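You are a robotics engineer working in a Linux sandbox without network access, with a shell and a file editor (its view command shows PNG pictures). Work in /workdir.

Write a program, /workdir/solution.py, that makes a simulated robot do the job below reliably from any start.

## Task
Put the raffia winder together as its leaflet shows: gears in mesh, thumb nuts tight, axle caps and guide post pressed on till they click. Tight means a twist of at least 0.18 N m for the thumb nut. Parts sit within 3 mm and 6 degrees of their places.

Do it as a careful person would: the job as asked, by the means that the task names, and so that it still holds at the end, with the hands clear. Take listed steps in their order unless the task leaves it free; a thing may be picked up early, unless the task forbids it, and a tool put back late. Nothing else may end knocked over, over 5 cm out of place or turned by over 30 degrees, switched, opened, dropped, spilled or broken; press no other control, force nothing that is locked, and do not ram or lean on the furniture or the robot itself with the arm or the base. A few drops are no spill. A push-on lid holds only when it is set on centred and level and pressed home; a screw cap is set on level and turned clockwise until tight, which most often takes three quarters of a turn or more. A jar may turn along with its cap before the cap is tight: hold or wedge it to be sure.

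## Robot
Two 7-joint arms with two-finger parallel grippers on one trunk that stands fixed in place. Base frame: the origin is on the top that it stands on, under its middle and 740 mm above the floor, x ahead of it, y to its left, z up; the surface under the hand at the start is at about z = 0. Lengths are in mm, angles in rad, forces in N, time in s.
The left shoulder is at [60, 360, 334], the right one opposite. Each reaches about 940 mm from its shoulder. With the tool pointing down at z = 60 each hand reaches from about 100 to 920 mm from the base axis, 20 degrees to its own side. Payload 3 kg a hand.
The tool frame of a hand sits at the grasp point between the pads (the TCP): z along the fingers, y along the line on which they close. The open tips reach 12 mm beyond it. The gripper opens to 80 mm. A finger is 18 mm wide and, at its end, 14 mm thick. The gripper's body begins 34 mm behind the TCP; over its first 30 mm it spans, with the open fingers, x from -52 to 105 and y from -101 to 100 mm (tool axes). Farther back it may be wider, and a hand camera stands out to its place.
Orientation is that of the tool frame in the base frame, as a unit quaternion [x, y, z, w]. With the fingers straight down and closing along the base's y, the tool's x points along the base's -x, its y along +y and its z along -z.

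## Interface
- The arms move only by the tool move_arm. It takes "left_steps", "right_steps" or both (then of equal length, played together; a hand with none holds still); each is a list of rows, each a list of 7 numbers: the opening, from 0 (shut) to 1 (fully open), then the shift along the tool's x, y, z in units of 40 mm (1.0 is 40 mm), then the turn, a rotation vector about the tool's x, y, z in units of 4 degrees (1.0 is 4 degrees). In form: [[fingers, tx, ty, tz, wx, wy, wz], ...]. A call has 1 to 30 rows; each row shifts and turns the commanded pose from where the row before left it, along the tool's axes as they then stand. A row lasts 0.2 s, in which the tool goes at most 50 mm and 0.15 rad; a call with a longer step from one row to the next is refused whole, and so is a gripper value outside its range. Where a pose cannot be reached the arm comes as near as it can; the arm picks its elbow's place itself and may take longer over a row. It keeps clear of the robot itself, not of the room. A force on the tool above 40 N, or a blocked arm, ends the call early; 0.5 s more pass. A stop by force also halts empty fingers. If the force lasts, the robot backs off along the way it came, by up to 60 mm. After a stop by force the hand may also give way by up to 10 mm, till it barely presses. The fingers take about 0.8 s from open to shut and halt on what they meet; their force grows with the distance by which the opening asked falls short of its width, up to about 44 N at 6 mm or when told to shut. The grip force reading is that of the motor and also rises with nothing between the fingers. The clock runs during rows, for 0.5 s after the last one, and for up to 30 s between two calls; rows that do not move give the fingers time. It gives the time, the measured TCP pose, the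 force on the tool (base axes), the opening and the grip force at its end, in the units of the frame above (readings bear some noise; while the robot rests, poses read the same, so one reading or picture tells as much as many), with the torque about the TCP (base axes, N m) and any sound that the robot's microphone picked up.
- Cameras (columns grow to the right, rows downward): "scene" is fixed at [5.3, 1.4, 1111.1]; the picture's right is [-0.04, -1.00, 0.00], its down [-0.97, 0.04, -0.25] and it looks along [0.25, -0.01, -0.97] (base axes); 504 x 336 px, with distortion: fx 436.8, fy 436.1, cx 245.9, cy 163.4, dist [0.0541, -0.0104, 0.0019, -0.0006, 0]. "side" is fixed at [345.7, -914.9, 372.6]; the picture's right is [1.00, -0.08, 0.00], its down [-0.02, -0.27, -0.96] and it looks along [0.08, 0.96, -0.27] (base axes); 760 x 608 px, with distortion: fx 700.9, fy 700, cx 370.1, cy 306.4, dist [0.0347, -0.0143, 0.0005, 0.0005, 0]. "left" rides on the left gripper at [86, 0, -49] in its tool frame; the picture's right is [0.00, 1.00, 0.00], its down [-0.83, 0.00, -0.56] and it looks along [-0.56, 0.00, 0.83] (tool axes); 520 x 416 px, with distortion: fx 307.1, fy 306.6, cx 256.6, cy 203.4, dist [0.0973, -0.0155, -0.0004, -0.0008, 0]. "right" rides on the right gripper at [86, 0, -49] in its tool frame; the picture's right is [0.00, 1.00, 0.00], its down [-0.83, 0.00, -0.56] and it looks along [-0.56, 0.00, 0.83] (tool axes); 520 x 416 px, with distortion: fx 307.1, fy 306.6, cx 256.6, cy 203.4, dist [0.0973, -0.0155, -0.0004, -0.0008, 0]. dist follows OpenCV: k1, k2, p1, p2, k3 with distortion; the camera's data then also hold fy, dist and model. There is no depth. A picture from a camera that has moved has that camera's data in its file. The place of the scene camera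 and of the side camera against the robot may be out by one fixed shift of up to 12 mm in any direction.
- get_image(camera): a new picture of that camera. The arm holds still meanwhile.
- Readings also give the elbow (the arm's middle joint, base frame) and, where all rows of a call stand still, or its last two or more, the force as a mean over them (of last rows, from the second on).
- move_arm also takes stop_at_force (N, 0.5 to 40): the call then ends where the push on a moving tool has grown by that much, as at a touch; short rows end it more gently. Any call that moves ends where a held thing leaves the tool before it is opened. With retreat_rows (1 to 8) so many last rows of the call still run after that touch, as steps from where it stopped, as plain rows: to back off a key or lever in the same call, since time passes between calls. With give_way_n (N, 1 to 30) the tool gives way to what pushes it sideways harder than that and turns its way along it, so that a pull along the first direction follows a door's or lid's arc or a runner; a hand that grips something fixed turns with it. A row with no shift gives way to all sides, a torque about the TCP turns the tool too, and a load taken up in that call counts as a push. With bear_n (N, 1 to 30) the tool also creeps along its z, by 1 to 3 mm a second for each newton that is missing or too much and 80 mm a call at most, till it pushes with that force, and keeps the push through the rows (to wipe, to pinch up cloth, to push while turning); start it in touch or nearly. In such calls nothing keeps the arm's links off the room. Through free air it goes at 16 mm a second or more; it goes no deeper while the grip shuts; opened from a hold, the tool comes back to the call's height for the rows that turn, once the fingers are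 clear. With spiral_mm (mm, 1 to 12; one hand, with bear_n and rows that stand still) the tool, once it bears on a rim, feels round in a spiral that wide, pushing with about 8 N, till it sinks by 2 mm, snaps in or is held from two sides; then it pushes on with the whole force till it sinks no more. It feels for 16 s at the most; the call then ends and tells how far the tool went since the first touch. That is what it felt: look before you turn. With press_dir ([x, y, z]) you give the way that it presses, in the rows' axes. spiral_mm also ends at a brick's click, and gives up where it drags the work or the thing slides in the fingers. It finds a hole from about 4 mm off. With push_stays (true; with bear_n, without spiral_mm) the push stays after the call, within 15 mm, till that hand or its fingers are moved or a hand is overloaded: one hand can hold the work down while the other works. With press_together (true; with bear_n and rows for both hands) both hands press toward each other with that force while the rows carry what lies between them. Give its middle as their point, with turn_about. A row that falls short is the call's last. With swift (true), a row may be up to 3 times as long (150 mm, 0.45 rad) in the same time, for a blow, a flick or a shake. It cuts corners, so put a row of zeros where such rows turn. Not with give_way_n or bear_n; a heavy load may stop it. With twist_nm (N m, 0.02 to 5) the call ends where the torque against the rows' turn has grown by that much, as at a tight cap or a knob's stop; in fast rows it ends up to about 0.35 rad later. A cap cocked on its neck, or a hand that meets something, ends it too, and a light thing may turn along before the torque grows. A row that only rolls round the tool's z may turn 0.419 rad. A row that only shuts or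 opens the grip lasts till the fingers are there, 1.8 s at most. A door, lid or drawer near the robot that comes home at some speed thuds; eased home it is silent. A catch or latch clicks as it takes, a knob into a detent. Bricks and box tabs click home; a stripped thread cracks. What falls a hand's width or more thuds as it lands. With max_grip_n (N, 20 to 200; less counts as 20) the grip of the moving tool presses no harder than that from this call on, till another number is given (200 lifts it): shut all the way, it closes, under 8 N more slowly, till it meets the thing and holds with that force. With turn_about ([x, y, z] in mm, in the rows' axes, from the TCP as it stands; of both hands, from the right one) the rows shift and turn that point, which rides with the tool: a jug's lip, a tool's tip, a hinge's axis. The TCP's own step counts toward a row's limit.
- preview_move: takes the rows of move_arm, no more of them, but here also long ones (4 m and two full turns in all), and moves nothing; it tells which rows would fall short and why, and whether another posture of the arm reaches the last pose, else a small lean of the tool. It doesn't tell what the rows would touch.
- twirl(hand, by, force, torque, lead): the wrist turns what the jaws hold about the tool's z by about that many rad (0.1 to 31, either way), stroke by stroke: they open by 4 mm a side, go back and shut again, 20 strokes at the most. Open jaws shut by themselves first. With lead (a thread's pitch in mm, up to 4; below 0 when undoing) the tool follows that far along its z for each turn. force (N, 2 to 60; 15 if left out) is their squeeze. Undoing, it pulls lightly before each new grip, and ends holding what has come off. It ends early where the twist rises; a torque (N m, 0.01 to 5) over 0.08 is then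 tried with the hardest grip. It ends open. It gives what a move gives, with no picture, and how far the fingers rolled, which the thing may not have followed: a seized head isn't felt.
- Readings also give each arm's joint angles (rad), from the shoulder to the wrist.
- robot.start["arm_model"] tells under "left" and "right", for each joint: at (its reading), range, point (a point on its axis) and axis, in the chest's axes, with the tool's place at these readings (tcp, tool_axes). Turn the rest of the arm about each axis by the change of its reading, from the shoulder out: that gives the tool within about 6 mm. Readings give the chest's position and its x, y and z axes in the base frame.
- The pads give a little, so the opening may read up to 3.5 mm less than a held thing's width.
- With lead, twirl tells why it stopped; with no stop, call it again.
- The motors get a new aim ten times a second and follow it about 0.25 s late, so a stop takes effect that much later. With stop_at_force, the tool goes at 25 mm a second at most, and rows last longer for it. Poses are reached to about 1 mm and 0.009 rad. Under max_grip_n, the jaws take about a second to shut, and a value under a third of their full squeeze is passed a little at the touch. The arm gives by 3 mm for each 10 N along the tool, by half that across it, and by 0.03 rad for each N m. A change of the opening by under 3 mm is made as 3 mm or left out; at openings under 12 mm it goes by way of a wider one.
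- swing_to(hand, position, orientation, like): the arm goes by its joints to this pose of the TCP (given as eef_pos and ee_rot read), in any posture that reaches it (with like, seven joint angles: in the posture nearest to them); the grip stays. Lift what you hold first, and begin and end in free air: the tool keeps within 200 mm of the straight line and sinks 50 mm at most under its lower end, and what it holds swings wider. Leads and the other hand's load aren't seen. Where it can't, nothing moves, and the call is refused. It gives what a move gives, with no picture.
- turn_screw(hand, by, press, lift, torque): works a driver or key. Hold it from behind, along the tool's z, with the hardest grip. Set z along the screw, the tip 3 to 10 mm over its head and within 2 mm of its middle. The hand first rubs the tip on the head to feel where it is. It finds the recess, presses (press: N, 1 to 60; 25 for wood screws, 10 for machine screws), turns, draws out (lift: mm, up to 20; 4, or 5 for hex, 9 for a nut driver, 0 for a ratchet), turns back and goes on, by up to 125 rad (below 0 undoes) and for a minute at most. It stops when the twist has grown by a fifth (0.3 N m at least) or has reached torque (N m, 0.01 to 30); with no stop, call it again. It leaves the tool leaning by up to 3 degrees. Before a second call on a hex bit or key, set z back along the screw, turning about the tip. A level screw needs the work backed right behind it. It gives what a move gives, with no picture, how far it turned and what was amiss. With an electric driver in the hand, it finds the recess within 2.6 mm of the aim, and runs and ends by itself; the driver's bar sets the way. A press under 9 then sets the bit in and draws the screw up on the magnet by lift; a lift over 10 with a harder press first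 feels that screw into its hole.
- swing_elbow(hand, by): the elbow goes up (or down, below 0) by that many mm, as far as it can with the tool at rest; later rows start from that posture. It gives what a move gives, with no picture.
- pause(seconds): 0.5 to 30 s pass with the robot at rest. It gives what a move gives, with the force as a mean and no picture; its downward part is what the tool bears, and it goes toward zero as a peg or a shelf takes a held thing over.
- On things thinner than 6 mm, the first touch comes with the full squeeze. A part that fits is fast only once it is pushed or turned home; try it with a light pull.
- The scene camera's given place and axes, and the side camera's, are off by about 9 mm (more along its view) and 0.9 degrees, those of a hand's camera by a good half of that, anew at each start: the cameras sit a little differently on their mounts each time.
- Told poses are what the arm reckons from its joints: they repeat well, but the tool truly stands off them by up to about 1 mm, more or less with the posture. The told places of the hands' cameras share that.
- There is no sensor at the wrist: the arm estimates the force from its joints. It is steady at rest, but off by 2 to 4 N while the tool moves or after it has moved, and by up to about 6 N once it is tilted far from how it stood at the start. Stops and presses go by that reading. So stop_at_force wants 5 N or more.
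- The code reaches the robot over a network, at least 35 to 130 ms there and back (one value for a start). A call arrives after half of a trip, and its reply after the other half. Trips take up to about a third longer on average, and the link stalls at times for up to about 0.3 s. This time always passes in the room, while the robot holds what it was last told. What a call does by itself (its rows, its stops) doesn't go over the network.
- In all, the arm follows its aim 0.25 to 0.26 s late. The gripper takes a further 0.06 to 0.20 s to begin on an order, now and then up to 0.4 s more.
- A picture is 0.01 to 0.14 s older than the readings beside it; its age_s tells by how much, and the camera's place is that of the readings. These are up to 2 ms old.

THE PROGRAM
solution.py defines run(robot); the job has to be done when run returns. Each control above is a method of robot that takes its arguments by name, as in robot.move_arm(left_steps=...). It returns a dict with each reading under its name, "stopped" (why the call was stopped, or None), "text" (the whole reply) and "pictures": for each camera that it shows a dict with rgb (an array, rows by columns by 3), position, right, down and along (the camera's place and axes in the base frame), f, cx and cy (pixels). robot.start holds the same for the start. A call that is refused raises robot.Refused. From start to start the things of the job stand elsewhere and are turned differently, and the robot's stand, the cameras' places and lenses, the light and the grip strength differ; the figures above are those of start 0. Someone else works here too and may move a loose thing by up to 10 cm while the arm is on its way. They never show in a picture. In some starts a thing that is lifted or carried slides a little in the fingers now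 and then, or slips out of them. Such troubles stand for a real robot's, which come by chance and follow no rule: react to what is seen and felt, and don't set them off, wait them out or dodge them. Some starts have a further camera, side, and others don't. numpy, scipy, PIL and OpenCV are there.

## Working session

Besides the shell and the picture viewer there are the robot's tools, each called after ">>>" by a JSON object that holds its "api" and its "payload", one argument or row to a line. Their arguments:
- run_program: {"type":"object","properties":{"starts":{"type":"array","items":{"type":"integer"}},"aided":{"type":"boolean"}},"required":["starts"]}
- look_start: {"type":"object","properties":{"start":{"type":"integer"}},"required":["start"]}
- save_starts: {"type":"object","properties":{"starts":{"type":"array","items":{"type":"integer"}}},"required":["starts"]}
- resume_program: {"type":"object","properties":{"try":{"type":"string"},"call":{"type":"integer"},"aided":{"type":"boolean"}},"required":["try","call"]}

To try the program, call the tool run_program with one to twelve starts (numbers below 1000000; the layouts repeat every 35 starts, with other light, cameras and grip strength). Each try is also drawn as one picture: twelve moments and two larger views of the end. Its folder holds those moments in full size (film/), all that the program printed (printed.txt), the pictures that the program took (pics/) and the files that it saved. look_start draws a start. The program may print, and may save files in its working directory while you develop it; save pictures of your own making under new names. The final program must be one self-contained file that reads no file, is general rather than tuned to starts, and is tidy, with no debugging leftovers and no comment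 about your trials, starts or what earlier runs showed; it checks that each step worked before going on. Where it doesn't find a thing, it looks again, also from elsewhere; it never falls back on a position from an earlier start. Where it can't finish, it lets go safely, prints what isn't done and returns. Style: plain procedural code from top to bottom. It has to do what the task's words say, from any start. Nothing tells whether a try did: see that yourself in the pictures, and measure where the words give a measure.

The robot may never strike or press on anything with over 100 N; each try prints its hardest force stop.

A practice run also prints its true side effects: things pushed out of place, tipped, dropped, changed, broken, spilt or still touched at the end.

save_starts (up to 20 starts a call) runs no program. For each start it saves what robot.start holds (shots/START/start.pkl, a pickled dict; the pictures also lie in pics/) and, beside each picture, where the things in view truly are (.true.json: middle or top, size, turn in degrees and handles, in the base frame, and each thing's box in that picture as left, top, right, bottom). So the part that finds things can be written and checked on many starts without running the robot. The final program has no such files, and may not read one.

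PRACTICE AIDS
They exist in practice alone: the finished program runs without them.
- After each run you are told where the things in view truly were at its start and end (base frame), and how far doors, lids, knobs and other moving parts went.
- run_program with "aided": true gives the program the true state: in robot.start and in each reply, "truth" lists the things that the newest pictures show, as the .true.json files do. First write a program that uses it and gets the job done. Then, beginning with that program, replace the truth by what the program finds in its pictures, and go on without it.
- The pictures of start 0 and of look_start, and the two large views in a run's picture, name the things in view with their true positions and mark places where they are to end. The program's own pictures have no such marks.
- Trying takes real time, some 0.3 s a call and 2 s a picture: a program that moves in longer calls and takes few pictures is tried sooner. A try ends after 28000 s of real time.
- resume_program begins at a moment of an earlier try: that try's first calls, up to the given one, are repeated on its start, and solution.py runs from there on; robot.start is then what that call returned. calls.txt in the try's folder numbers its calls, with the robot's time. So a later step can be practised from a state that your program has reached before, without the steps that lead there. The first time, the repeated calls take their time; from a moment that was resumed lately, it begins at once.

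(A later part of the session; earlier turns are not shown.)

```bash
cd /workdir; cat src/d_motion.py
```

```text
# ------------------------------------------------------------------------------- room for the arm

def other_hand(hand):
    return HANDS[1 - HANDS.index(hand)]


def tool_axes(yaw, tilt=0, roll=0):
    """The fingers point down; a positive tilt lifts the camera, and a roll lifts one finger."""
    return turn(z=yaw) @ turn(x=roll) @ turn(y=tilt) * [-1, 1, -1]


def to_polar(hand, tool):
    """Bearing and distance from the shoulder, height, and the tool's yaw from that bearing, tilt and roll."""
    out = tool[0] - SHOULDER[hand]
    bearing = np.degrees(np.arctan2(out[1], out[0]))
    yaw, roll, tilt = Rotation.from_matrix(tool[1] * [-1, 1, -1]).as_euler('ZXY', degrees=True)
    middle = WRIST_MIDDLE * SIDE[hand]
    return np.array([bearing, np.hypot(*out[:2]), tool[0][2], wrap(yaw - bearing - middle) + middle, tilt, roll])


def from_polar(hand, polar):
    bearing, distance, height, yaw, tilt, roll = polar
    return SHOULDER[hand] * [1, 1, 0] + turn(z=bearing) @ [distance, 0, height], tool_axes(bearing + yaw, tilt, roll)


def forearm(hand, tool):
    """Points from the wrist to the raised elbow, and the wrist's distance from the shoulder."""
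    flange = placed(tool, [0, 0, -207])
    wrist = flange + 88 * tool[1] @ unit(local((flange, tool[1]), SHOULDER[hand]) * [1, 1, 0])
    span, along = np.linalg.norm(wrist - SHOULDER[hand]), unit(wrist - SHOULDER[hand])
    foot = (327 ** 2 - 393 ** 2 + span ** 2) / (2 * span)
    elbow = SHOULDER[hand] + foot * along + np.sqrt(max(327 ** 2 - foot ** 2, 0)) * unit(UP - along * along[2])
    return np.vstack([flange, wrist + np.outer([0, 0.2, 0.4, 0.7, 1], elbow - wrist)]), span


def exertion(hand, tool):
    """How much a pose takes of the arm's reach outward and inward, and of the forearm's turn; 1 is all."""
    points, span = forearm(hand, tool)
    arm = turn(z=np.degrees(np.arctan2(*(points[1] - SHOULDER[hand])[1::-1])))
    (out, _, up), (ahead, aside, down) = (points[1] - points[-1]) @ arm, tool[1][:, 2] @ arm
    bend = np.arctan2(-down, ahead) - np.arctan2(-up, out) - 0.1
    return np.array([span / SPANS[1], SPANS[0] / span, np.arctan2(abs(aside), np.sin(min(bend, 1.5))) / 1.15])


def strain(hand, tool):
    """How awkward a pose is for the arm; infinite where it is out of reach."""
    yaw = to_polar(hand, tool)[3]
    hand_line = placed(tool, [[0, 0, 0], [0, 0, -207]])
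    crowding = 235 / np.linalg.norm((hand_line - SHOULDER[other_hand(hand)])[:, :2], axis=1).min()
    hunch = 224 / np.linalg.norm((placed(tool, [0, 0, -125]) - SHOULDER[hand])[:2])
    limits = np.array([abs(yaw - WRIST_MIDDLE * SIDE[hand]) / WRIST_RANGE, crowding, hunch, *exertion(hand, tool)])
    return (yaw / 250) ** 2 + limits ** [8, 8, 40, 8, 16, 2] @ [1, 1, 4, 2, 3, 2] if limits.max() < 1 else np.inf


@functools.cache
def surface(kind):
    """Points spread over a thing, in its own frame."""
    if kind == 'wall':
        return mesh([0], range(-1000, 1001, 40), range(20, 701, 40))
    if kind == 'leaflet':
        front = np.outer(np.linspace(0, 306, 30), LEAFLET_SLOPE)
        profile = np.vstack([front, line(front[-1], [215, 0, 0], 10)[0]])
        return (profile[:, None] + mesh([0], np.linspace(-209, 209, 31), [2])).reshape(-1, 3)
    points = []
    for x, y, bottom, top, radius in solids(kind):
        step = max(8, radius / 2.5)
        points += [ring(x, y, z, radius, int(8 + radius / 2))[0] for z in np.arange(top, bottom, -1.5 * step)]
        points += [ring(x, y, top, r, int(4 + r / 2))[0] for r in np.arange(radius - step, 0, -step)]
    points += [ring(*mark, 8)[0] for mark in SHAPES[kind].get('rings', [])]
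    points += [[[0, y, top]] for y, (_, top) in PINS.items() if kind == 'base']
    for _, top, half_x, half_y in SHAPES[kind].get('blocks', []):
        points.append(mesh(*[np.linspace(-half, half, int(2 + half / 5)) for half in (half_x, half_y)], [top]))
    return np.vstack(points)


def cloud_of(things):
    """The points of all the things, and the number of the thing that each belongs to."""
    clouds = [placed(thing['pose'], surface(thing['kind'])) for thing in things]
    return np.vstack(clouds), np.repeat(np.arange(len(clouds)), [len(cloud) for cloud in clouds])


def box_gaps(points, boxes):
    """How far each point lies from the nearest of the boxes."""
    x, y, z = points.T[..., None]
    beyond = np.array([np.maximum(boxes[:, 0] - x, x - boxes[:, 1]), np.maximum(boxes[:, 2] - y, y - boxes[:, 3]),
                       np.maximum(z - boxes[:, 4], -200 - z)])
    return np.sqrt((np.maximum(beyond, 0) ** 2).sum(0).min(1))


def hand_boxes(opening):
    fingers = FINGER_BOXES + np.array([0, 0, 1, 1, 0]) * opening / 2
    return np.vstack([BODY_BOXES, fingers, fingers[:, [0, 1, 3, 2, 4]] * [1, 1, -1, -1, 1]])


def lowest_corner(tool, boxes):
    return placed(tool, np.stack([boxes[:, [i, j, 4]] for i in (0, 1) for j in (2, 3)]))[..., 2].min()


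def gaps(hand, tool, opening, cloud, below=1, load=None):
    """How far the arm and its load stay from each thing, and last from the table.

    Whatever lies more than `below` under the fingertips and the load doesn't count.
    """
    (points, owners), boxes = cloud, hand_boxes(opening)
    carried = load and compose(tool, load['grip'])
    bottom = bottom_of(load['kind'], carried) if load else np.inf
    lowest = min(lowest_corner(tool, boxes), bottom)
    near = (points[:, 2] > lowest - below) & (np.abs(points - placed(tool, [0, 0, -90])).max(1) < 190)
    found = box_gaps(local(tool, points[near]), boxes)
    if load:
        under = np.maximum(bottom - points[near, 2], 0)
        found = np.minimum(found, np.hypot(beside(load['kind'], carried, points[near]), under))
    result = np.full(owners[-1] + 2, 99.0)
    np.minimum.at(result, owners[near], found)
    high = (points[:, 2] > 110) & (np.abs(points[:, :2] - SHOULDER[hand][:2]).max(1) > 80)
    np.minimum.at(result, owners[high], cdist(points[high], forearm(hand, tool)[0]).min(1) - 68)
    result[-1] = lowest_corner(tool, BODY_BOXES)
    return result


def pose_cost(hand, tool, opening, cloud):
    """How awkward and how cramped a pose is; infinite where it won't do."""
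    cost = strain(hand, tool)
    if cost == np.inf:
        return cost
    room = gaps(hand, tool, opening, cloud)
    return cost + (30 / room ** 2).sum() if room.min() > 0.5 else np.inf


def leg_between(hand, first, last):
    """Closely spaced poses on an arc round the shoulder."""
    bearing, outward, rise, yaw, tilt, roll = last - first
    length = np.linalg.norm([np.radians(bearing) * max(first[1], last[1]), outward, rise])
    count = int(np.ceil(max(length / 23, np.linalg.norm([bearing + yaw, tilt, roll]) / 4) - 0.02))
    return [from_polar(hand, first + (last - first) * (i + 1) / count) for i in range(count)]


def route(hand, start, goal, lean, height, near):
    """The legs of a way up to a height, across, perhaps nearer to the shoulder, and down.

    The way up and down leans with the tool and toward the shoulder by the two shares of lean.
    On the nearest way across, which passes the mast, the tool hangs straight.
    """
    ends = []
    for end in (start, goal):
        way = (1 - lean[0]) * UP - lean[0] * end[1][:, 2] + lean[1] * unit((SHOULDER[hand] - end[0]) * [1, 1, 0])
        ends.append(to_polar(hand, shifted(end, way * (height - end[0][2]) / way[2])))
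    detour = [np.array([end[0], near, height, *end[3:] * (near > 300)]) for end in ends if near]
    corners = [to_polar(hand, start), ends[0], *detour, ends[1], to_polar(hand, goal)]
    return [leg_between(hand, a, b) for a, b in zip(corners, corners[1:])]


def routes(hand, start, goal, opening, cloud, load):
    """Clear ways from one pose to another: the lowest one for each lean, with ever less room round them."""
    hanging = start[0][2] - bottom_of(load['kind'], compose(start, load['grip'])) if load else 0
    floor = 65 + max(TIPS + 5, hanging)
    heights = sorted({max(height, floor, start[0][2], goal[0][2]) for height in (0, 130, 170, 210, 260, 320, 400)})
    for margin, lean in itertools.product((15, 4, 2), ((0, 0), (0.7, 0), (0, 0.5), (0, -0.5))):
        for height, near in itertools.product(heights, (None, 430, 340, 260)):
            legs = route(hand, start, goal, lean, height, near)
            checks = [(pose, margin if 0 < i < len(legs) - 1 else 2) for i, leg in enumerate(legs) for pose in leg]
            if all((exertion(hand, pose) < [1.01, 1.03, 1.1]).all() for pose, _ in checks) and all(
                    gaps(hand, pose, opening, cloud, room, load).min() > room for pose, room in checks):
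                yield [pose for leg in legs for pose in leg[::-2][::-1] + leg[-1:]] + [goal]
                break


# ----------------------------------------------------------------------------------------- moving

def call(control, **arguments):
    """Calls one of the robot's controls and keeps the readings."""
    reply = getattr(state['robot'], control)(**arguments)
    state['reading'] = {**state['reading'], **reply}
    state['clicked'] |= any(sound in str(reply.get('heard')) for sound in ('snap', 'click'))
    return reply


def tool_pose(hand):
    reading = state['reading']
    return np.array(reading[hand + '_eef_pos'], float), Rotation.from_quat(reading[hand + '_ee_rot']).as_matrix()


def grip_width(hand):
    return state['reading'][hand + '_grip_width']


def all_things(*without):
    return [thing for thing in state['fixed'] + state['fitted'] + state['loose']
            if not any(thing is other for other in without)]


def rows_along(hand, poses, step):
    """The rows that lead from the tool's pose through the poses, at most `step` long each."""
    rows, start = [], tool_pose(hand)
    for end in poses:
        shift, spin = end[0] - start[0], turn_vector(start[1].T @ end[1])
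        count = int(max(np.linalg.norm(shift), np.linalg.norm(spin) / 0.175) / step) + 1
        for i in range(count):
            axes = start[1] @ turn(*spin * i / count)
            rows.append([state['opening'][hand] / 80, *(shift @ axes / count / 40), *(spin / count / 4)])
        start = end
    return np.array(rows).tolist()


def move(hand, poses, step=48, rest=0, **options):
    """Moves the tool through the poses and rests for some rows; gives the last reply."""
    rows = rows_along(hand, poses, step) + [[state['opening'][hand] / 80, 0, 0, 0, 0, 0, 0]] * rest
    for first in range(0, len(rows), 30):
        reply = call('move_arm', **{hand + '_steps': rows[first:first + 30]}, **options)
        if reply['stopped']:
            break
    load = state['load'][hand]
    if load and (grip_width(hand) < load['width'] / 2 or 'left the tool' in str(reply['stopped'])):
        state['load'][hand] = None
        note_fall(load['kind'], tool_pose(hand)[0])
        raise Slip(f'the {load["kind"]} slipped from the fingers')
    return reply


def note_fall(kind, place):
    """Notes that a part lies near a place in an unknown attitude, and is to be looked for next."""
    state['last seen'][kind] = place * [1, 1, 0]
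    state['fallen'].add(kind)
    state['to find'].add(kind)


def set_opening(hand, opening, **options):
    state['opening'][hand] = opening
    move(hand, [], rest=1, **options)


def travel(hand, goal, opening=None):
    """Takes the tool to a pose in free air by a clear way; tells whether it got there."""
    width = max(grip_width(hand), opening or 0)
    ways = routes(hand, tool_pose(hand), goal, width, cloud_of(all_things()), state['load'][hand])
    for poses in itertools.islice(ways, 6):
        outline_rows = rows_along(hand, poses[::-1 - len(poses) // 26][::-1], 1000)
        if 'every row is in reach' in call('preview_move', **{hand + '_steps': outline_rows})['text']:
            state['opening'][hand] = state['opening'][hand] if opening is None else opening
            state['parked'][hand] = False
            if move(hand, poses, rest=1)['stopped']:
                raise Trouble(f'the {hand} arm was stopped on its way')
            if np.linalg.norm(forearm(hand, goal)[0][-1] - state['reading'][hand + '_elbow']) > 90:
                call('swing_elbow', hand=hand, by=300)
            return np.linalg.norm(tool_pose(hand)[0] - goal[0]) < 5
    return False


def settle(hand, goal):
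    """Takes out what is left between the tool's pose and the goal."""
    for _ in range(2):
        position, axes = tool_pose(hand)
        if np.linalg.norm((goal[0] - position)[:2]) > 0.8 or np.linalg.norm(turn_vector(axes.T @ goal[1])) > 0.4:
            move(hand, [goal], step=15, rest=1)


def park(hand, busy=None):
    """Takes an arm well clear of the work and of the place where the other one is to be busy."""
    def clear(tool):
        return busy is None or np.linalg.norm((tool[0] - busy)[:2]) > 270

    if state['parked'][hand] and clear(tool_pose(hand)):
        return
    goals = [from_polar(hand, [SIDE[hand] * bearing, distance, height, 0, 0, 0])
             for bearing in (55, 35, 15, -5, -25, -135) for distance, height in ((400, 330), (340, 420), (270, 330))]
    for goal in sorted(goals, key=clear, reverse=True):
        if gaps(hand, goal, 80, cloud_of(all_things())).min() > 45 and travel(hand, goal):
            state['parked'][hand] = True
            return
    raise Trouble(f'the {hand} arm finds no way out')


def look(hand):
    """A new view from a hand's camera."""
    view = make_view(call('get_image', camera=hand)['pictures'][hand], opening=grip_width(hand))
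    view.update(hand=hand, tool=compose(view['told'], inverse(state['mount'][hand])))
    return corrected(view, state['fix'][hand])


def viewpoint(target, distance, yaw, tilt=0):
    """The tool pose from which the hand's camera has the target in the middle of its picture."""
    axes = tool_axes(yaw, tilt)
    return target - axes @ (CAMERA_PLACE + distance * CAMERA_LOOK), axes


def look_from(hand, poses):
    """A view from the first of the poses that the hand gets to, or None."""
    cloud = cloud_of(all_things())
    for pose in poses:
        if strain(hand, pose) < np.inf and gaps(hand, pose, 80, cloud, 15).min() > 15:
            park(other_hand(hand), pose[0])
            if travel(hand, pose):
                if state['opening'][hand] < 80:
                    set_opening(hand, 80)
                return look(hand)
    return None
```

```bash
cd /workdir; cat src/f_parts.py
```

```text
# ------------------------------------------------------------------------------- handling one part

def feasible(options):
    """The options whose cost, which comes first in each, is finite, the cheapest first."""
    return sorted((option for option in options if option[0] < np.inf), key=lambda option: option[0])


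def standing(part):
    return lean_of(part['kind'], part['pose']) < 10 or part['kind'] == 'guard'


def holds_of(part):
    """The widths at which a part can be gripped, and where the fingertips go. A fallen one is held by its body."""
    kind, pose = part['kind'], part['pose']
    if standing(part):
        return [(SHAPES[kind]['hold'][0], pose[0] + SHAPES[kind]['hold'][1] * UP)]
    _, _, bottom, top, radius = solids(kind)[0]
    holds, lowest = [], max(bottom_of(kind, pose), 0) + 1.7
    for along, half in POST_HOLDS if kind == 'post' else [((bottom + top) / 2, radius)]:
        middle = placed(pose, [0, 0, along])
        holds.append((2 * half, middle - UP * min(8, middle[2] - lowest)))
    return holds


def hold_at(part, tool):
    return min(holds_of(part), key=lambda hold: np.linalg.norm((hold[1] - tool[0])[:2]))


def load_of(part, tool):
    """A part as the fingers hold it from this pose: its grip, how far they shift it, and how wide they open."""
    position, axes = compose(inverse(tool), part['pose'])
    width, tips = hold_at(part, tool)
    shift = local(tool, tips)[1]
    return dict(kind=part['kind'], grip=(position - [0, shift, 0], axes), width=width, shift=abs(shift),
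                opening=min(width + 12 + 2 * abs(shift), 80), standing=standing(part))


def guard_grips(pose):
    """Tool poses across the guard, with costs. Near the leaflet they are off its middle and rolled away."""
    pose = shifted(pose, UP * max(0, -pose[0][2]))
    lifting = mesh((5, 2.5, 0, -1), (0, 4), (0, 4, 8), range(-42, 43, 7), (90, -90))
    sliding = mesh([-0.5], (4, 8), [14], (-100, -42, -28, 28, 42, 100), (90, -90))
    for depth, roll, off, along, yaw in np.vstack([lifting, sliding]):
        sunk = depth + (22 + off / 2) * np.sin(np.radians(roll))
        tool = compose(pose, ([-off, along, TIPS - sunk], turn(y=-roll) @ tool_axes(yaw)))
        if lowest_corner(tool, hand_boxes(min(56 + 2 * off, 80))) > 0.5:
            firmness = abs(along) / 50 if off > ONLY_SLID else (along / 40) ** 2 + (5 - depth) ** 2 / 6
            yield tool, firmness + roll / 4 + off / 8


def grips_of(part, tilts):
    """Tool poses from which a part can be gripped, with costs. A fallen one needs scope for tilting the tool."""
    kind, pose = part['kind'], part['pose']
    if kind == 'guard':
        yield from guard_grips(pose)
        return
    axis, stances = pose[1][:, 2], [(tilt, 0) for tilt in tilts] + [(0, -4), (0, 4), (tilts[-1], 4)]
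    yaws = range(0, 360, 15) if abs(axis[2]) > 0.98 else np.degrees(np.arctan2(axis[1], axis[0])) + np.array([0, 180])
    for (_, tips), (tilt, off), yaw in itertools.product(holds_of(part), stances, yaws):
        axes, middle = tool_axes(yaw, tilt), np.array([off - 5 * np.sin(np.radians(tilt)), 0, 8])
        lowest = min(axes[2] @ ([x, 0, TIPS] - middle) for x in (-9, 9))
        left = min(lean_of(kind, (tips, tool_axes(0, end) @ axes.T @ pose[1])) for end in (-28, 55))
        cost = (tilt / 22) ** 2 if standing(part) else (left - max(lean_of(kind, pose) - 85, 0)) / 5
        yield (tips - lowest * UP - axes @ middle, axes), cost + abs(off) / 4


def backed_off(tool, distance=60):
    return shifted(tool, distance * unit(UP - tool[1][:, 2]))


def tool_at(seat, grip, lowest=0):
    """The tool's pose for a part on its seat, or above that if the tool may go no lower."""
    tool = compose(seat, inverse(grip))
    return shifted(tool, UP * max(0, lowest - tool[0][2]))


def hover(seat, grip, job):
    """The tool's pose for a part that hangs above its seat, clear of the pin."""
    return compose(shifted(seat, UP * (job['tip'] + 14 - seat[0][2])), inverse(grip))


def seat_options(hand, load, job, cloud, known):
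    """The job's seats that a load reaches, with their costs, the cheapest first."""
    options, opening = [], min(load['width'] + 8, 80)
    for seat in job['seats']:
        tool = tool_at(seat, load['grip'], job['lowest'])
        key = hand, *np.round(tool[0]), *np.round(tool[1].flat, 2)
        if key not in known:
            above = hover(seat, load['grip'], job)
            target, eye = local(state['kit'][hand], placed(above, [[0, 0, 0], CAMERA_PLACE]))
            known[key] = pose_cost(hand, tool, opening, cloud) + strain(hand, above) / 4
            known[key] += 2 * behind_shape('base', target[None], eye, 8)[0]
            known[key] += sum(pose_cost(hand, (tool[0], turn(z=swing) @ tool[1]), opening + 4, cloud) / 4
                              for swing in job.get('swing', ()))
        options.append((known[key], seat))
    return feasible(options)


def grip_options(part, tilts, without=()):
    """The hands and tool poses that can take a part, with their costs, the cheapest first."""
    cloud, options = cloud_of(all_things(*without)), []
    for tool, cost in grips_of(part, tilts):
        for hand in HANDS:
            tried = any(hand == other and np.linalg.norm(pose[0] - tool[0]) < 12
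                        and np.linalg.norm(turn_vector(pose[1].T @ tool[1])) < 7 for other, pose in state['no good'])
            if not tried and strain(hand, backed_off(tool)) < np.inf:
                options.append((cost + pose_cost(hand, tool, load_of(part, tool)['opening'], cloud), hand, tool))
    return feasible(options)


def direct_plan(part, job, without=()):
    """The cost, hand and tool pose of the best grip that takes a part straight to its seat."""
    cloud, known, best = cloud_of(all_things(part, *without)), {}, (np.inf, None, None)
    tilts = job['tilts'] if standing(part) else ALL_TILTS
    for cost, hand, tool in grip_options(part, tilts, without) if standing(part) or part['kind'] == 'post' else ():
        cost += 0.4 * state['parked'][hand]
        if cost < best[0]:
            seats = seat_options(hand, load_of(part, tool), job, cloud, known)
            if seats and cost + seats[0][0] < best[0]:
                best = cost + seats[0][0], hand, tool
    return best


def look_closely(part, view, tool):
    """Measures a part anew from nearby; gives the tool pose that follows it, or None if it lies otherwise."""
    kind, before, tips = part['kind'], part['pose'], hold_at(part, tool)[1]
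    take_in(view)
    if kind not in LOOSE:
        others, free = all_things(part), kind in state['fallen']
        pose, _ = search_pose([view], kind, before, mesh(range(-4, 5), range(-4, 5), [0]), range(-2, 3), others)
        part['pose'], match = fit_pose([view], kind, pose, np.array([2, 2, 0.2 + free, free, free, 1]), others)
        if match < 0.2:
            forget(part)
            note_fall(kind, before[0])
    agreement = before[1][:, 2] @ part['pose'][1][:, 2]
    if all(other is not part for other in state['loose']) or (
            abs(agreement) if kind in EITHER_WAY_UP else agreement) < np.cos(np.radians(6)):
        return None
    if kind == 'guard':
        return compose(part['pose'], compose(inverse(before), tool))
    return shifted(tool, hold_at(part, tool)[1] - tips)


def note_miss(part, hand, tool):
    """Notes a grip that has failed. A doubtful part that cannot be gripped is taken for something else."""
    state['no good'].append((hand, tool))
    part['misses'] = part.get('misses', 0) + 1
    if part['misses'] >= 3 and part['kind'] in LOOSE and part['score'] < SURE + 0.1:
        forget(part)
        state['fixed'].append(part)


def pick_up(part, hand, tool):
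    """Looks at a part from nearby, grips it and lifts it; tells whether it is in the hand.

    A part that the fingers have to shift far is only slid to where the next grip can be a firm one.
    """
    load = load_of(part, tool)
    park(other_hand(hand), tool[0])
    if not travel(hand, backed_off(tool), load['opening']):
        state['no good'].append((hand, tool))
        return False
    tool = look_closely(part, look(hand), tool)
    if not tool or pose_cost(hand, tool, load['opening'], cloud_of(all_things())) == np.inf:
        return False
    touched = move(hand, [backed_off(tool, 40), tool], step=5, rest=1, stop_at_force=10)['stopped']
    if np.linalg.norm(tool_pose(hand)[0] - tool[0]) < (2.5 if touched else 5):
        set_opening(hand, 0, max_grip_n=20 if part['kind'] in SOFT or load['shift'] > ONLY_SLID else 200)
    if not -5 < grip_width(hand) - load['width'] < 2:
        note_miss(part, hand, tool)
    elif load['shift'] > ONLY_SLID:
        part['pose'] = shifted(part['pose'], (compose(tool, load['grip'])[0] - part['pose'][0]) * [1, 1, 0])
    else:
        forget(part)
        state['load'][hand] = load_of(part, tool_pose(hand))
    if not state['load'][hand]:
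        set_opening(hand, min(load['opening'], load['width'] + 12))
        move(hand, [backed_off(tool)], step=20)
        return False
    points = cloud_of(all_things())[0]
    above = points[beside(part['kind'], part['pose'], points) < 3, 2].max(initial=0) - bottom_of(part['kind'], part['pose'])
    move(hand, [shifted(tool, UP * (above + 15)) if above > 30 else backed_off(tool)], step=20)
    return True


def check_grip(hand, view):
    """Looks how the held part sits, and whether it has slid or swung in the fingers; gives its outline's match."""
    load, tool = state['load'][hand], view['tool']
    kind, frame = load['kind'], turn(z=to_polar(hand, tool)[[0, 3]].sum())
    yaws = np.arange(-12, 12.1, 1.5) if 'teeth' in SHAPES[kind] else [0]
    along, spin = 3 if kind == 'guard' else 0.8, 3 * ('period' in SHAPES[kind])
    shifts = mesh(np.linspace(-along, along, 9), [0], [0]) @ frame.T
    pose, _ = search_pose([view], kind, compose(tool, load['grip']), shifts, yaws)
    kept = fit_pose([view], kind, pose, np.array([along, 0.1, 0.3, 0, 0.1, spin]), frame=frame)
    swings = [compose((np.array([0, 0, 6]), turn(y=swing)), shifted(compose(inverse(tool), pose), [0, 0, -6]))
              for swing in np.arange(-10, 10.1, 2)]
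    shifts = mesh(range(-3, 4), [0], np.arange(-9, 1.1, 0.5)) @ frame.T
    slid = max((search_pose([view], kind, compose(tool, grip), shifts) for grip in swings), key=lambda found: found[1])
    slid = fit_pose([view], kind, slid[0], np.array([1, 0.1, 1, 0.5, 2, spin]), frame=frame)
    pose, match = slid if slid[1] > kept[1] + 0.12 else kept
    if match > 0.25:
        load['grip'] = compose(inverse(tool), pose)
    return match


def let_go(hand):
    """Opens the fingers; gives the part as it is left."""
    load = state['load'][hand]
    part = dict(kind=load['kind'], pose=compose(tool_pose(hand), load['grip']), score=1, eye=tool_pose(hand)[0])
    state['load'][hand] = None
    set_opening(hand, min(load['width'] + 8, 80))
    return part


def rise(hand, clear_of):
    """Lifts the fingers well above the given height."""
    tool = tool_pose(hand)
    move(hand, [shifted(tool, UP * max(45, clear_of + 30 - tool[0][2]))], step=20, rest=1)


def spot_job(load, spot, cloud):
    """The job of leaving a part on a place of the table, turned any way that leaves room round it.

    A fallen part is tilted toward upright with the tool, as far as the hand clears the table with a small drop.
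    The post, which cannot stand, is laid flat.
    """
    kind, options = load['kind'], []
    for axes in [tool_axes(0, tilt) @ load['grip'][1] for tilt in END_TILTS]:
        seat = resting(kind, spot, axes)
        drop = max(0, 3.5 - lowest_corner(tool_at(seat, load['grip']), hand_boxes(0)))
        options.append((abs(lean_of(kind, seat) - 90 * (kind == 'post')) + drop ** 2 / 8, axes, drop))
    _, axes, drop = (0, np.eye(3), 0) if load['standing'] else min(options, key=lambda option: option[0])
    seats = [shifted(resting(kind, spot, turn(z=yaw) @ axes), drop * UP) for yaw in range(0, 360, 15)]
    return dict(seats=[seat for seat in seats if beside(kind, seat, cloud[0]).min() > 20], spot=spot, lowest=0,
                tip=16 + seats[0][0][2])


def best_spots(part, hand, load, toward, cost_after):
    """The cost of leaving a part on the free place that best suits what is to come, and the best few such jobs."""
    cloud = cloud_of(all_things(part))
    spots = mesh(range(120, 561, 20), range(-500, 501, 20), [0])
    room = cdist(spots[:, :2], cloud[0][:, :2]).min(1) + 1
    cramped = (70 / room) ** 2 * (1 if load['standing'] else 4)
    detour = cdist(spots, [part['pose'][0], toward]).sum(1) / 250
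    options = []
    for i in np.argsort(detour + cramped):
        if len(options) < 12 and room[i] > 40 and on_free_table(spots[i]) and all(
                np.linalg.norm(spots[i] - job['spot']) > 55 for _, job in options):
            job = spot_job(load, spots[i], cloud)
            for cost, seat in seat_options(hand, load, job, cloud, {})[:1]:
                cost += cost_after(dict(part, pose=seat if part['kind'] == 'post' else upright(spots[i], yaw_of(seat[1]))))
                options.append((cost + detour[i] / 2 + cramped[i] / 2 * (not load['standing']), job))
    options.sort(key=lambda option: option[0])
    return options[0][0] if options else np.inf, [job for _, job in options[:4]]


def set_down(hand, jobs):
    """Leaves the held part on the first free place that it gets to, or else right below; tells which it was."""
    load, cloud = state['load'][hand], cloud_of(all_things())
    options = ((seat, job) for job in jobs for _, seat in seat_options(hand, load, job, cloud, {})[:2])
    seat = next((seat for seat, job in options if travel(hand, hover(seat, load['grip'], job))), None)
    if seat and load['standing']:
        check_grip(hand, look(hand))
    tool = tool_pose(hand)
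    lowest = tool_at(seat, load['grip'])[0][2] - 2 if seat else TIPS
    move(hand, [shifted(tool, UP * (lowest - tool[0][2]))], step=4, stop_at_force=7)
    part = let_go(hand)
    if seat and load['standing'] and lean_of(load['kind'], part['pose']) < 15:
        state['loose'].append(dict(part, pose=upright(part['pose'][0] * [1, 1, 0], yaw_of(part['pose'][1]))))
    else:
        note_fall(load['kind'], tool[0])
    rise(hand, part['pose'][0][2] + height_of(load['kind']))
    return bool(seat)


def aside_plan(part, toward, cost_after):
    """The cost, hand, tool pose and jobs of the best way to stand a part elsewhere on the table."""
    options, best = grip_options(part, ALL_TILTS), (np.inf, None, None, None)
    for hand in HANDS:
        for cost, _, tool in [option for option in options if option[1] == hand][:1 if standing(part) else 3]:
            if cost + 3 < best[0]:
                spot_cost, jobs = best_spots(part, hand, load_of(part, tool), toward, cost_after)
                best = min(best, (cost + spot_cost, hand, tool, jobs), key=lambda plan: plan[0])
    return best


def clear_away(part, place):
    """The plan that takes a part well away from a place."""
    return aside_plan(part, part['pose'][0], lambda left: (90 / (beside(left['kind'], left['pose'], place) + 1)) ** 4)


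def next_move(kind, job):
    """The part to pick up next for a job, the hand, its pose, and the jobs of setting it down on the way, if any.

    A part that lies on the work comes first. One that no grip takes straight to its seat goes by way of the
    table, and one that is hemmed in is freed. If none is to be seen, it may lie under the guard.
    """
    parts = [part for part in loose(kind) if bottom_of(kind, part['pose']) > 8] or loose(kind)
    plans = [(*direct_plan(part, job), None, part) for part in parts] + [(np.inf, None, None, None, None)]
    for part in parts:
        if min(plan[0] for plan in plans) > GOOD_PLAN:
            plan = aside_plan(part, job['seats'][0][0], lambda left: direct_plan(left, job, [part])[0])
            plans.append((*plan, part))
    for part, other in itertools.product(parts, state['loose']):
        if min(plan[0] for plan in plans) > 2 * GOOD_PLAN and other is not part and other['kind'] != 'post' and \
                beside(other['kind'], other['pose'], part['pose'][0]) < 110:
            for freed, _, _ in grip_options(part, ALL_TILTS, [other])[:1]:
                cost, *plan = clear_away(other, part['pose'][0])
                plans.append((cost + freed + (3 if standing(part) else 12), *plan, other))
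    for guard in [guard for guard in loose('guard') if guard['pose'][0][2] > 8 and not parts]:
        state['last seen'][kind] = guard['pose'][0] * [1, 1, 0]
        plans.append((*clear_away(guard, guard['pose'][0]), guard))
    _, hand, tool, aside, part = min(plans, key=lambda plan: plan[0])
    return part if hand else None, hand, tool, aside


def pushes_of(part):
    """Where to push a fallen part, which way and how far: along its length to where it can be gripped, or round."""
    kind, pose = part['kind'], part['pose']
    middle, half, width = middle_of(kind, pose), half_length(kind, pose), holds_of(part)[0][0]
    firm = cloud_of(state['fixed'] + state['fitted'])[0]
    firm = firm[np.abs(firm[:, 2] - bottom_of(kind, pose) - 14) < 12]
    for distance, sign in itertools.product(range(30, 271, 30), (1, -1)):
        way = unit(sign * half * [1, 1, 0])
        ahead, aside = np.array([way, np.cross(UP, way)]) @ (firm - middle - sign * half).T
        blocked = (ahead > 0) & (ahead < distance) & (np.abs(aside) < width / 2 - 4)
        moved = dict(part, pose=shifted(pose, (distance - 20) * way))
        if not blocked.any() and grip_options(moved, ALL_TILTS, state['loose']):
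            yield middle - sign * half, way, distance
    for distance, along, sign in itertools.product((25, 12), (0.9, -0.9, 0.5, -0.5), (1, -1)):
        way = sign * unit(np.cross(UP, half))
        yield middle + along * half - way * (width / 2 - 6), way, distance


def shove(part):
    """Pushes a fallen part out of a narrow place with the shut fingers; tells whether they have got at it."""
    cloud = cloud_of(all_things(part))
    for point, way, distance in pushes_of(part) if part['kind'] == 'guard' or not standing(part) else ():
        options = []
        for hand, yaw, tilt in itertools.product(HANDS, range(0, 360, 90), (0, -15, 25, 45)):
            start = point - 24 * way, tool_axes(np.degrees(np.arctan2(way[1], way[0])) + yaw, tilt)
            start = shifted(start, UP * (point[2] - 1.2 - lowest_corner(start, hand_boxes(0)[-5:])))
            poses = [shifted(start, along * way) for along in np.linspace(0, distance + 12, 12)]
            options.append((sum(pose_cost(hand, tool, 0, cloud) for tool in poses) + abs(tilt), hand, poses))
        for _, hand, poses in feasible(options)[:2]:
            park(other_hand(hand), point)
            if travel(hand, backed_off(poses[0]), 0):
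                if not move(hand, poses[:1], step=5, rest=1, stop_at_force=10)['stopped']:
                    move(hand, poses[-1:], step=5, stop_at_force=12)
                forget(part)
                note_fall(part['kind'], part['pose'][0] + tool_pose(hand)[0] - poses[0][0])
                move(hand, [backed_off(tool_pose(hand))], step=20)
                return True
    return False


def fetch(kind, job):
    """Gets a part into a hand, in a grip that suits its seat; gives the hand."""
    searched, pushes = False, 0
    for _ in range(30):
        while state['to find']:
            searched = state['to find'] == {kind}
            search_for([state['to find'].pop()])
        if not searched and not any(part['score'] > SURE for part in loose(kind)):
            search_for([kind])
        part, hand, tool, aside = next_move(kind, job)
        searched = bool(part) and part['kind'] != kind
        if not part:
            pushes += 1
            if pushes > 3 or not any(shove(part) for part in loose(kind)):
                raise Trouble(f'the {kind} cannot be gripped' if loose(kind) else f'no {kind} is to be seen')
        elif pick_up(part, hand, tool):
            if not aside:
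                return hand
            if not set_down(hand, aside):
                state['no good'].append((hand, tool))
            searched = False
    raise Trouble(f'the {kind} does not stay in the fingers')
```

```bash
cd /workdir; cat src/g_steps.py; cat dev.py
```

```text
# ------------------------------------------------------------------------------ fitting the parts

def job_for(place, height, yaws=range(0, 360, 15), along=None, **more):
    """Where a part is to sit: on the pin at this place of the base, its underside at this height."""
    top = PINS[place][1] if place in PINS else 18
    seats = [compose(state['kit']['right'], upright([0, along or place, height], yaw)) for yaw in yaws]
    return dict(seats=seats, tip=top, entry=top, lowest=top - PALM_ROOM, slack=3, tilts=(0, 12, 25)) | more


def seat_for(hand, seat):
    """A seat as the given hand finds it."""
    return compose(state['kit'][hand], compose(inverse(state['kit']['right']), seat))


def bring_over(hand, job):
    """Takes the held part to just above its pin and measures part and base there; gives the seat, or None."""
    load = state['load'][hand]
    for _, seat in seat_options(hand, load, job, cloud_of(all_things()), {})[:5]:
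        seat = seat_for(hand, seat)
        if travel(hand, hover(seat, load['grip'], job)):
            view = look(hand)
            check_grip(hand, view)
            held = dict(kind=load['kind'], pose=compose(view['tool'], load['grip']))
            kit, _ = fit_pose([view], 'base', state['kit'][hand], np.array([0.5, 0.5, 0.2, 0, 0, 0.1]),
                              state['fitted'] + state['loose'] + [held])
            return compose(kit, compose(inverse(state['kit'][hand]), seat))
    return None


def underside(hand):
    return placed(tool_pose(hand), state['load'][hand]['grip'][0])[2]


def lower(hand, seat, job):
    """Feels the held part down its pin, circling on the tip and turning on teeth or a square; tells if it is down."""
    grip, twists, spirals = state['load'][hand]['grip'], list(job.get('twists', ())), [2.5, 4]
    above = compose(shifted(seat, UP * (job['entry'] + 4 - seat[0][2])), inverse(grip))
    move(hand, [hover(seat, grip, job)], step=12)
    if not move(hand, [above], step=5, rest=1, stop_at_force=14)['stopped']:
        settle(hand, above)
    depth = tool_at(seat, grip, job['lowest'] + 1.5)[0][2]
    while tool_pose(hand)[0][2] > depth + job['slack']:
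        tool = tool_pose(hand)
        move(hand, [shifted(tool, UP * (depth - 1.5 - tool[0][2]))], step=3, stop_at_force=14)
        part = compose(tool_pose(hand), grip)
        if tool_pose(hand)[0][2] < depth + job['slack']:
            break
        if part[0][2] < job['entry'] - 4 and twists:
            lifted = [shifted(part, 3 * UP), (part[0] + 3 * UP, turn(z=twists.pop(0)) @ seat[1])]
            move(hand, [compose(pose, inverse(grip)) for pose in lifted], step=12, rest=1)
        elif spirals:
            move(hand, [], rest=2, bear_n=9, spiral_mm=spirals.pop(0), press_dir=(-UP @ tool[1]).tolist())
        else:
            move(hand, [shifted(tool_pose(hand), UP * (job['tip'] + 14 - underside(hand)))], step=10)
            return False
    return True


def rolls(opening, *angles):
    """Rows that only roll the tool; positive angles are clockwise from above."""
    return [[opening / 80, 0, 0, 0, 0, 0, angle / 4] for angle in angles]


def screw(hand, seat):
    """Spins a thumb nut down with a light grip, then turns it with a firm one; tells whether it has got tight.

    It is tight when the twist ends two strokes running.
    """
    end = seat[0] + UP * (TIPS - 2), turn(z=-48) @ tool_pose(hand)[1]
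    spin = 3 * (rolls(34, 0, -24, -24, -24, -24) + rolls(22.5, 0, 24, 24, 24, 24))
    regrip = rolls(34, 0, -24, -24, 0, 0, 6, 6, 0) + rolls(0, 0, 0, 0)
    state['opening'][hand], jams = 34, 0

    def play(rows, **options):
        stopped = str(call('move_arm', **{hand + '_steps': rows}, **options)['stopped'] or '')
        empty = grip_width(hand) < 15
        if stopped or options:
            set_opening(hand, 34)
            move(hand, [end])
        return 'empty' if empty else 'tight' if 'torque' in stopped else 'jammed' if stopped else 'free'

    if move(hand, [end], stop_at_force=20)['stopped']:
        return False
    for spins in (8, 1, 1, 1, 1, 2, 2):
        results = [play(spin) for _ in range(spins)]
        for _ in range(2):
            results += [play(regrip), play(rolls(0, *[3] * 12), twist_nm=TIGHT)]
        jams += results.count('jammed')
        if results.count('tight') == 2 or 'empty' in results or jams > 2:
            break
    return results.count('tight') == 2


def press(hand):
    """Presses the held cap or post on, the second time harder, until it clicks."""
    for force in (22, 34):
        if not state['clicked']:
            move(hand, [shifted(tool_pose(hand), -20 * UP)], step=2, stop_at_force=force)
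            move(hand, [], rest=2)


def push_home(hand, top):
    """Presses on the top of a cap or the post with the shut fingertips until it clicks."""
    cloud, now = cloud_of(all_things()), tool_pose(hand)[1]
    above = min(((top + UP * (TIPS + 20), tool_axes(yaw)) for yaw in range(0, 360, 15)), key=lambda pose: (
        pose_cost(hand, shifted(pose, -24 * UP), 0, cloud) + np.linalg.norm(turn_vector(now.T @ pose[1])) / 90))
    state['loose'].append(dict(kind='cap', pose=upright(top - height_of('cap') * UP)))
    arrived = travel(hand, above, 0)
    state['loose'].pop()
    for _ in range(2):
        if arrived and not state['clicked']:
            move(hand, [shifted(above, -42 * UP)], step=4, stop_at_force=39)
            move(hand, [above], step=10, rest=1)
    move(hand, [shifted(tool_pose(hand), 25 * UP)], step=20)
    set_opening(hand, 40)


def on_pin(view, kind, seat, rises):
    """The pose, so far above its seat, at which a view best shows a part on its pin, and its outline's match."""
    yaws = np.linspace(-180, 180, 9) / SHAPES[kind]['teeth'] if 'teeth' in SHAPES[kind] else [0]
    pose, _ = search_pose([view], kind, seat, mesh([0], [0], rises), yaws, all_things())
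    freedom = np.array([0.4, 0.4, 0.5, 0, 0, 4 * ('period' in SHAPES[kind])])
    return fit_pose([view], kind, pose, freedom, all_things())


def stuck_on_pin(view, kind, seat):
    """Whether a view shows a part that has stayed above its seat; if so, it is listed as one to be picked up."""
    pose, match = on_pin(view, kind, seat, range(5, 30))
    if match > SURE:
        state['loose'].append(dict(kind=kind, pose=pose, score=match, eye=view['camera'][0]))
        state['to find'].discard(kind)
    return match > SURE


def confirm(hand, kind, seat):
    """Looks whether a part sits on its seat, if need be also from elsewhere, and lists it as fitted if so."""
    views = []
    for side in (None, 0, -80):
        view = look(hand) if side is None else view_of(seat[0], 220, side, (0, -12, 12, 28))
        if view:
            views.append(view)
            pose, match = on_pin(view, kind, seat, range(-2, 3))
            higher, higher_match = on_pin(view, kind, seat, range(6, 19))
            if match > 0.25 and (match > higher_match - 0.1 or higher[0][2] < seat[0][2] + 4):
                state['fitted'].append(dict(kind=kind, pose=pose, score=match))
                return True
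    if not any(stuck_on_pin(view, kind, seat) for view in views):
        note_fall(kind, seat[0])
    return False


def put_back(hand):
    """Leaves whatever a hand holds on the nearest free place of the table."""
    load = state['load'][hand]
    if load:
        part = dict(kind=load['kind'], pose=compose(tool_pose(hand), load['grip']))
        set_down(hand, best_spots(part, hand, load, part['pose'][0], lambda left: 0)[1])


def deliver(hand, job):
    """Takes the held part down its pin and lets go; gives where it is, or None if it has had to be put back."""
    for _ in range(2):
        seat = bring_over(hand, job)
        if seat and lower(hand, seat, job):
            if state['load'][hand]['kind'] in PRESSED:
                press(hand)
            return upright(seat[0], yaw_of(let_go(hand)['pose'][1]))
    put_back(hand)
    return None


def caught_by_pin(hand, load, job):
    """The seat of a part that has slipped right above its pin and dropped onto it, or None."""
    seat = seat_for(hand, job['seats'][0])
    if np.linalg.norm((compose(tool_pose(hand), load['grip'])[0] - seat[0])[:2]) < 8:
        set_opening(hand, min(load['width'] + 8, 80))
        rise(hand, job['tip'])
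        view = look(hand)
        if on_pin(view, load['kind'], seat, range(-2, 3))[1] > SURE:
            state['to find'].discard(load['kind'])
            return seat
        stuck_on_pin(view, load['kind'], seat)
    return None


def install(kind, job):
    """One attempt to take a part from the table to its seat; tells whether it sits there."""
    hand = fetch(kind, job)
    state['clicked'], load = False, state['load'][hand]
    try:
        seat = deliver(hand, job)
    except Slip:
        seat = caught_by_pin(hand, load, job)
        if not seat:
            raise
    if not seat:
        return False
    tight = kind != 'nut' or screw(hand, seat)
    rise(hand, max(job['tip'], seat[0][2] + height_of(kind)))
    seat = shifted(seat, -UP * job.get('sinks', 0))
    if kind in PRESSED and not state['clicked']:
        push_home(hand, seat[0] + UP * height_of(kind))
    if not confirm(hand, kind, seat):
        return False
    if not tight or kind in PRESSED and not state['clicked']:
        raise Trouble(f'the {kind} does not ' + ('click' if tight else 'get tight'))
    return True


def fit(kind, job):
    """Fits a part, beginning anew if it jams or is lost on the way."""
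    for _ in range(8):
        try:
            if install(kind, job):
                return
        except Slip as slip:
            print(f'Looking for it again: {slip}.')
    raise Trouble(f'the {kind} does not get to its seat')


def yaw_on_base(kind):
    part = next(part for part in state['fitted'] if part['kind'] == kind)
    return yaw_of(state['kit']['right'][1].T @ part['pose'][1])


def meshing_yaws(kind, neighbour):
    """The yaws at which a gear's gaps take the teeth of the gear before it."""
    own, other = (360 / SHAPES[gear]['teeth'] for gear in (kind, neighbour))
    phase = (yaw_on_base(neighbour) + 90) / other
    return 90 + (0.5 - phase + np.arange(SHAPES[kind]['teeth'])) * own


def job_of(kind, place):
    if kind in ('bush', 'spool'):
        return job_for(place, 18)
    if kind == 'small gear':
        return job_for(place, 28, [90, -90])
    if kind == 'middle gear':
        return job_for(place, 28, meshing_yaws(kind, 'small gear'), twists=(2.5, -2.5, 5, -5, 7.5, -7.5, 10, -10))
    if kind == 'large gear':
        yaws = [yaw for yaw in meshing_yaws(kind, 'middle gear') if abs(wrap(yaw, 90)) <= 9]
        return job_for(place, 28, yaws, twists=(2, -2, 4, -4, 6, -6, 8, -8))
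    if kind == 'pillar':
        return job_for(place, 18, entry=52.5)
    if kind == 'guard':
        return job_for(place, 46, [0], along=-53, entry=52.5, lowest=0)
    if kind == 'nut':
        return job_for(place, 58, tilts=(0,), swing=(-48, 48), slack=1.6, sinks=6)
    if kind == 'wheel':
        return job_for(place, 53.7, [-90 + wrap(yaw_on_base('large gear'), 90)], twists=(2, -2, 4, -4, 6, -6))
    if kind == 'reel':
        return job_for(place, 53.5, entry=126, twists=(12, 24, 36, 48, 60, 72, 84))
    if kind == 'core':
        return job_for(place, 59, entry=106)
    if kind == 'flange':
        return job_for(place, 107)
    if kind == 'cap':
        return job_for(place, PINS[place][1] - 8, tilts=(0,), lowest=0, sinks=4.5)
    return job_for(place, 4, tilts=(0,), entry=13, sinks=4)


STEPS = [('bush', TALL_AXLE), ('bush', SHORT_AXLE), ('bush', MEDIUM_AXLE), ('small gear', TALL_AXLE),
         ('middle gear', SHORT_AXLE), ('large gear', MEDIUM_AXLE), ('pillar', NEAR_STUD), ('pillar', FAR_STUD),
         ('guard', TALL_AXLE), ('nut', FAR_STUD), ('nut', NEAR_STUD), ('wheel', MEDIUM_AXLE), ('reel', TALL_AXLE),
         ('core', TALL_AXLE), ('flange', TALL_AXLE), ('cap', TALL_AXLE), ('cap', MEDIUM_AXLE), ('spool', WOODEN_PIN),
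         ('post', POST_HOLE)]


def begin(robot):
    state.clear()
    state.update({'robot': robot, 'reading': robot.start, 'fitted': [], 'last seen': {}, 'no good': [], 'mount': {},
                  'fix': dict.fromkeys(HANDS, np.zeros(6)), 'opening': dict.fromkeys(HANDS, 80), 'clicked': False,
                  'load': dict.fromkeys(HANDS), 'parked': dict.fromkeys(HANDS, False), 'fallen': set(),
                  'to find': set()})
    for hand in HANDS:
        state['mount'][hand] = compose(inverse(tool_pose(hand)), make_view(robot.start['pictures'][hand])['told'])


def run(robot):
    begin(robot)
    try:
        survey()
        for kind, place in STEPS:
            fit(kind, job_of(kind, place))
        print('The winder is put together.')
    except (Trouble, robot.Refused) as trouble:
        print(f'Stopped: {trouble}. Not fitted:', ', '.join(kind for kind, _ in STEPS[len(state['fitted']):]))
    for hand, action in itertools.product(HANDS, (put_back, park)):
        try:
            action(hand)
        except (Trouble, robot.Refused) as trouble:
            print(f'While clearing the {hand} hand: {trouble}.')


# DEV ONLY
import pickle, base64, traceback, time
np.set_printoptions(suppress=True, precision=1, linewidth=200)
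DEV = dict(n=0, log=[], tag='', cpu=0)
NAME={'brass bush':'bush','hand wheel':'wheel','card core':'core','top flange':'flange','small raffia spool':'spool','thumb nut':'nut','gear guard':'guard'}
def say(*a):
    with open('dev.txt', 'a') as f: print(f'[{DEV["n"]}]', *a, file=f)
def _wrap(name, after=None, before=None):
    f = globals().get(name)
    if f is None: return
    def g(*a, **k):
        pre = before(*a, **k) if before else None
        r = f(*a, **k)
        if after: after(r, pre, *a, **k)
        return r
    globals()[name] = g
def _truth(kind, near):
    T = DEV.get('truth') or []
    T = T['things'] if isinstance(T, dict) else T
    L = [x for x in T if NAME.get(x['name'], x['name']) == kind]
    if not L: return None
    x = min(L, key=lambda x: np.linalg.norm(np.array(x['centre']) - near))
    return x
def _err(kind, pose):
    x = _truth(kind, pose[0])
    if x is None: return ''
    c = placed(pose, [0, 0, height_of(kind) / 2])
    s = f'err {c - np.array(x["centre"])} tilt {x["tilt"]}'
    if 'period' in SHAPES[kind]:
        s += f' yawerr {wrap(yaw_of(pose[1]) - x["yaw"] - (11.25 if kind == "middle gear" else 90 if kind == "guard" else 0), 360 / SHAPES[kind].get("teeth", 2 if kind=="guard" else 4)):.1f}'
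    return s
def _call(r, pre, control, **k):
    DEV['n'] += 1
    if control == 'get_image':
        DEV['truth'] = r.get('truth')
        DEV['log'].append(dict(name=f'{DEV["n"]} {DEV["tag"]}', hand=k['camera'], pic=r['pictures'][k['camera']], truth=r.get('truth'),
                               r={a: b for a, b in state['reading'].items() if a != 'pictures'},
                               state=pickle.dumps({a: b for a, b in state.items() if a not in ('robot', 'reading')})))
    elif control == 'preview_move':
        if 'every row' not in r['text']: say('PREVIEW', r['text'][:160].replace('\n', ' '))
    else:
        extra = [l for l in r['text'].split('\n') if not l.startswith(('left_', 'right_', 't:', 'chest', 'left joints', 'right joints', 'stop', 'truth'))]
        h = k.get('hand') or ('left' if 'left_steps' in k else 'right')
        if r['stopped'] or extra or DEV.get('verbose'):
            say(' ', control[:5], h[0], tool_pose(h)[0], 'F', np.array(r[h + '_force']), 'Mz', r[h + '_moment'][2], 'w', r[h + '_grip_width'], '|', (r['stopped'] or '')[11:95], '|', ' '.join(extra)[:300])
        if abs(r[h + '_joint angles'][2]) > 0.9 and abs(DEV.get('q3' + h, 0)) <= 0.9: say('ELBOW', h, np.array(r[h + '_joint angles']), r[h + '_elbow'])
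        DEV['q3' + h] = r[h + '_joint angles'][2]
def _d(h, t):
    c = to_polar(h, t); return f'{h[0]}{c[1]:.0f} y{c[3]:.0f} t{c[4]:.0f} ro{c[5]:.0f}'
_wrap('call', _call)
_wrap('pick_up', lambda r, pre, part, hand, tool: say('pick', part['kind'], part['pose'][0], _d(hand, tool), 'score', round(part['score'], 2), r, *(['LEAN', round(lean_of(part['kind'], part['pose']))] if lean_of(part['kind'], part['pose']) > 3 else []), 'w', grip_width(hand), _err(part['kind'], part['pose'])))
def _cg(r, pre, hand, view):
    load = state['load'][hand]
    if not load: return
    say('grip', np.round(r, 2), 'moved', load['grip'][0] - pre[0], turn_vector(load['grip'][1] @ pre[1].T), _err(load['kind'], compose(view['tool'], load['grip'])))
_wrap('check_grip', _cg, lambda hand, view: state['load'][hand]['grip'])
_wrap('bring_over', lambda r, pre, hand, job: say('over', _d(hand, tool_pose(hand)), *(('seat', r[0], 'shift', (r[0] - job['seats'][0][0])) if r else ('NONE',))))
_wrap('lower', lambda r, pre, hand, seat, job: say('lowered', r, round(underside(hand), 1), 'off', (placed(tool_pose(hand), state['load'][hand]['grip'][0]) - seat[0])[:2]))
def _conf(r, pre, hand, kind, seat):
    say('confirm', r, 'seat yaw', round(yaw_of(seat[1]), 1))
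_wrap('on_pin', lambda r, pre, view, kind, seat, rises: say('on pin', r[0][0] - seat[0], 'yaw', round(yaw_of(r[0][1]), 1), 'match', round(r[1], 2), _err(kind, r[0])))
_wrap('confirm', _conf)
_wrap('set_down', lambda r, pre, hand, job: say('set down', r, tool_pose(hand)[0], _d(hand, tool_pose(hand))))
for _n in ('post', 'guard'): _wrap('find_' + _n, lambda r, pre, views, *a, kind=_n: say('find', kind, len(views), local(state['kit']['right'], middle_of(kind, r[0])), half_length(kind, r[0]), round(r[1], 2), round(lean_of(kind, r[0])), _err(kind, r[0])))
_wrap('shove', lambda r, pre, part: say('shove', r, part['kind']))
_wrap('stuck_on_pin', lambda r, *a: say('stuck', r))
_wrap('caught_by_pin', lambda r, *a: say('caught', bool(r)))
_wrap('search_for', lambda r, pre, kinds: len(kinds) == 1 and say('found', [(p['pose'][0].round().tolist(), round(lean_of(p['kind'], p['pose'])), round(float(p['score']), 2), _err(p['kind'], p['pose'])) for p in loose(kinds[0])]), lambda kinds: say('search', [k for k in kinds if missing(k) > 0], [(p['kind'], round(p['score'], 2)) for p in state['loose'] if p['score'] < SURE]))
_wrap('calibrate_hand', lambda r, pre, hand, kit: say('calib', hand, r[0], r[1][0], round(yaw_of(r[1][1]), 2), len(r[2])))
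_wrap('survey', lambda r, pre: say('survey', 'leaflet', [local(state['kit']['right'], f['pose'][0]) for f in state['fixed'] if f['kind'] == 'leaflet'], ' '.join(f'{p["kind"]}:{p["score"]:.2f}' for p in state['loose'])))
def _save(i):
    pickle.dump(dict({a: b for a, b in state.items() if a not in ('robot', 'reading')}, n=DEV['n'], i=i), open(f'state_{i}.pkl', 'wb'))
def _fit_before(kind, *a):
    i = len(state['fitted']); _save(i); DEV['tag'] = kind
    say('=====', i, kind, 't', state['reading']['t'])
    if i >= UNTIL: raise KeyboardInterrupt
_wrap('fit', None, _fit_before)
_run = run
def run(robot):
    global survey, STEPS
    if RESUME:
        saved = pickle.loads(base64.b64decode(RESUME))
        DEV['n'] = saved.pop('n'); STEPS = STEPS[saved.pop('i'):]
        survey = lambda: state.update({'fallen': set(), 'to find': set(), **saved})
        def _begin(robot): state.update(robot=robot, reading=robot.start, clicked=False)
        globals()['begin'] = _begin
    try:
        _run(robot)
    except KeyboardInterrupt:
        pass
    except Exception:
        print(traceback.format_exc()[-1500:])
    finally:
        say('end t', state['reading']['t'], 'cpu', round(time.process_time()))
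        pickle.dump(DEV['log'], open('log.pkl', 'wb'))
```

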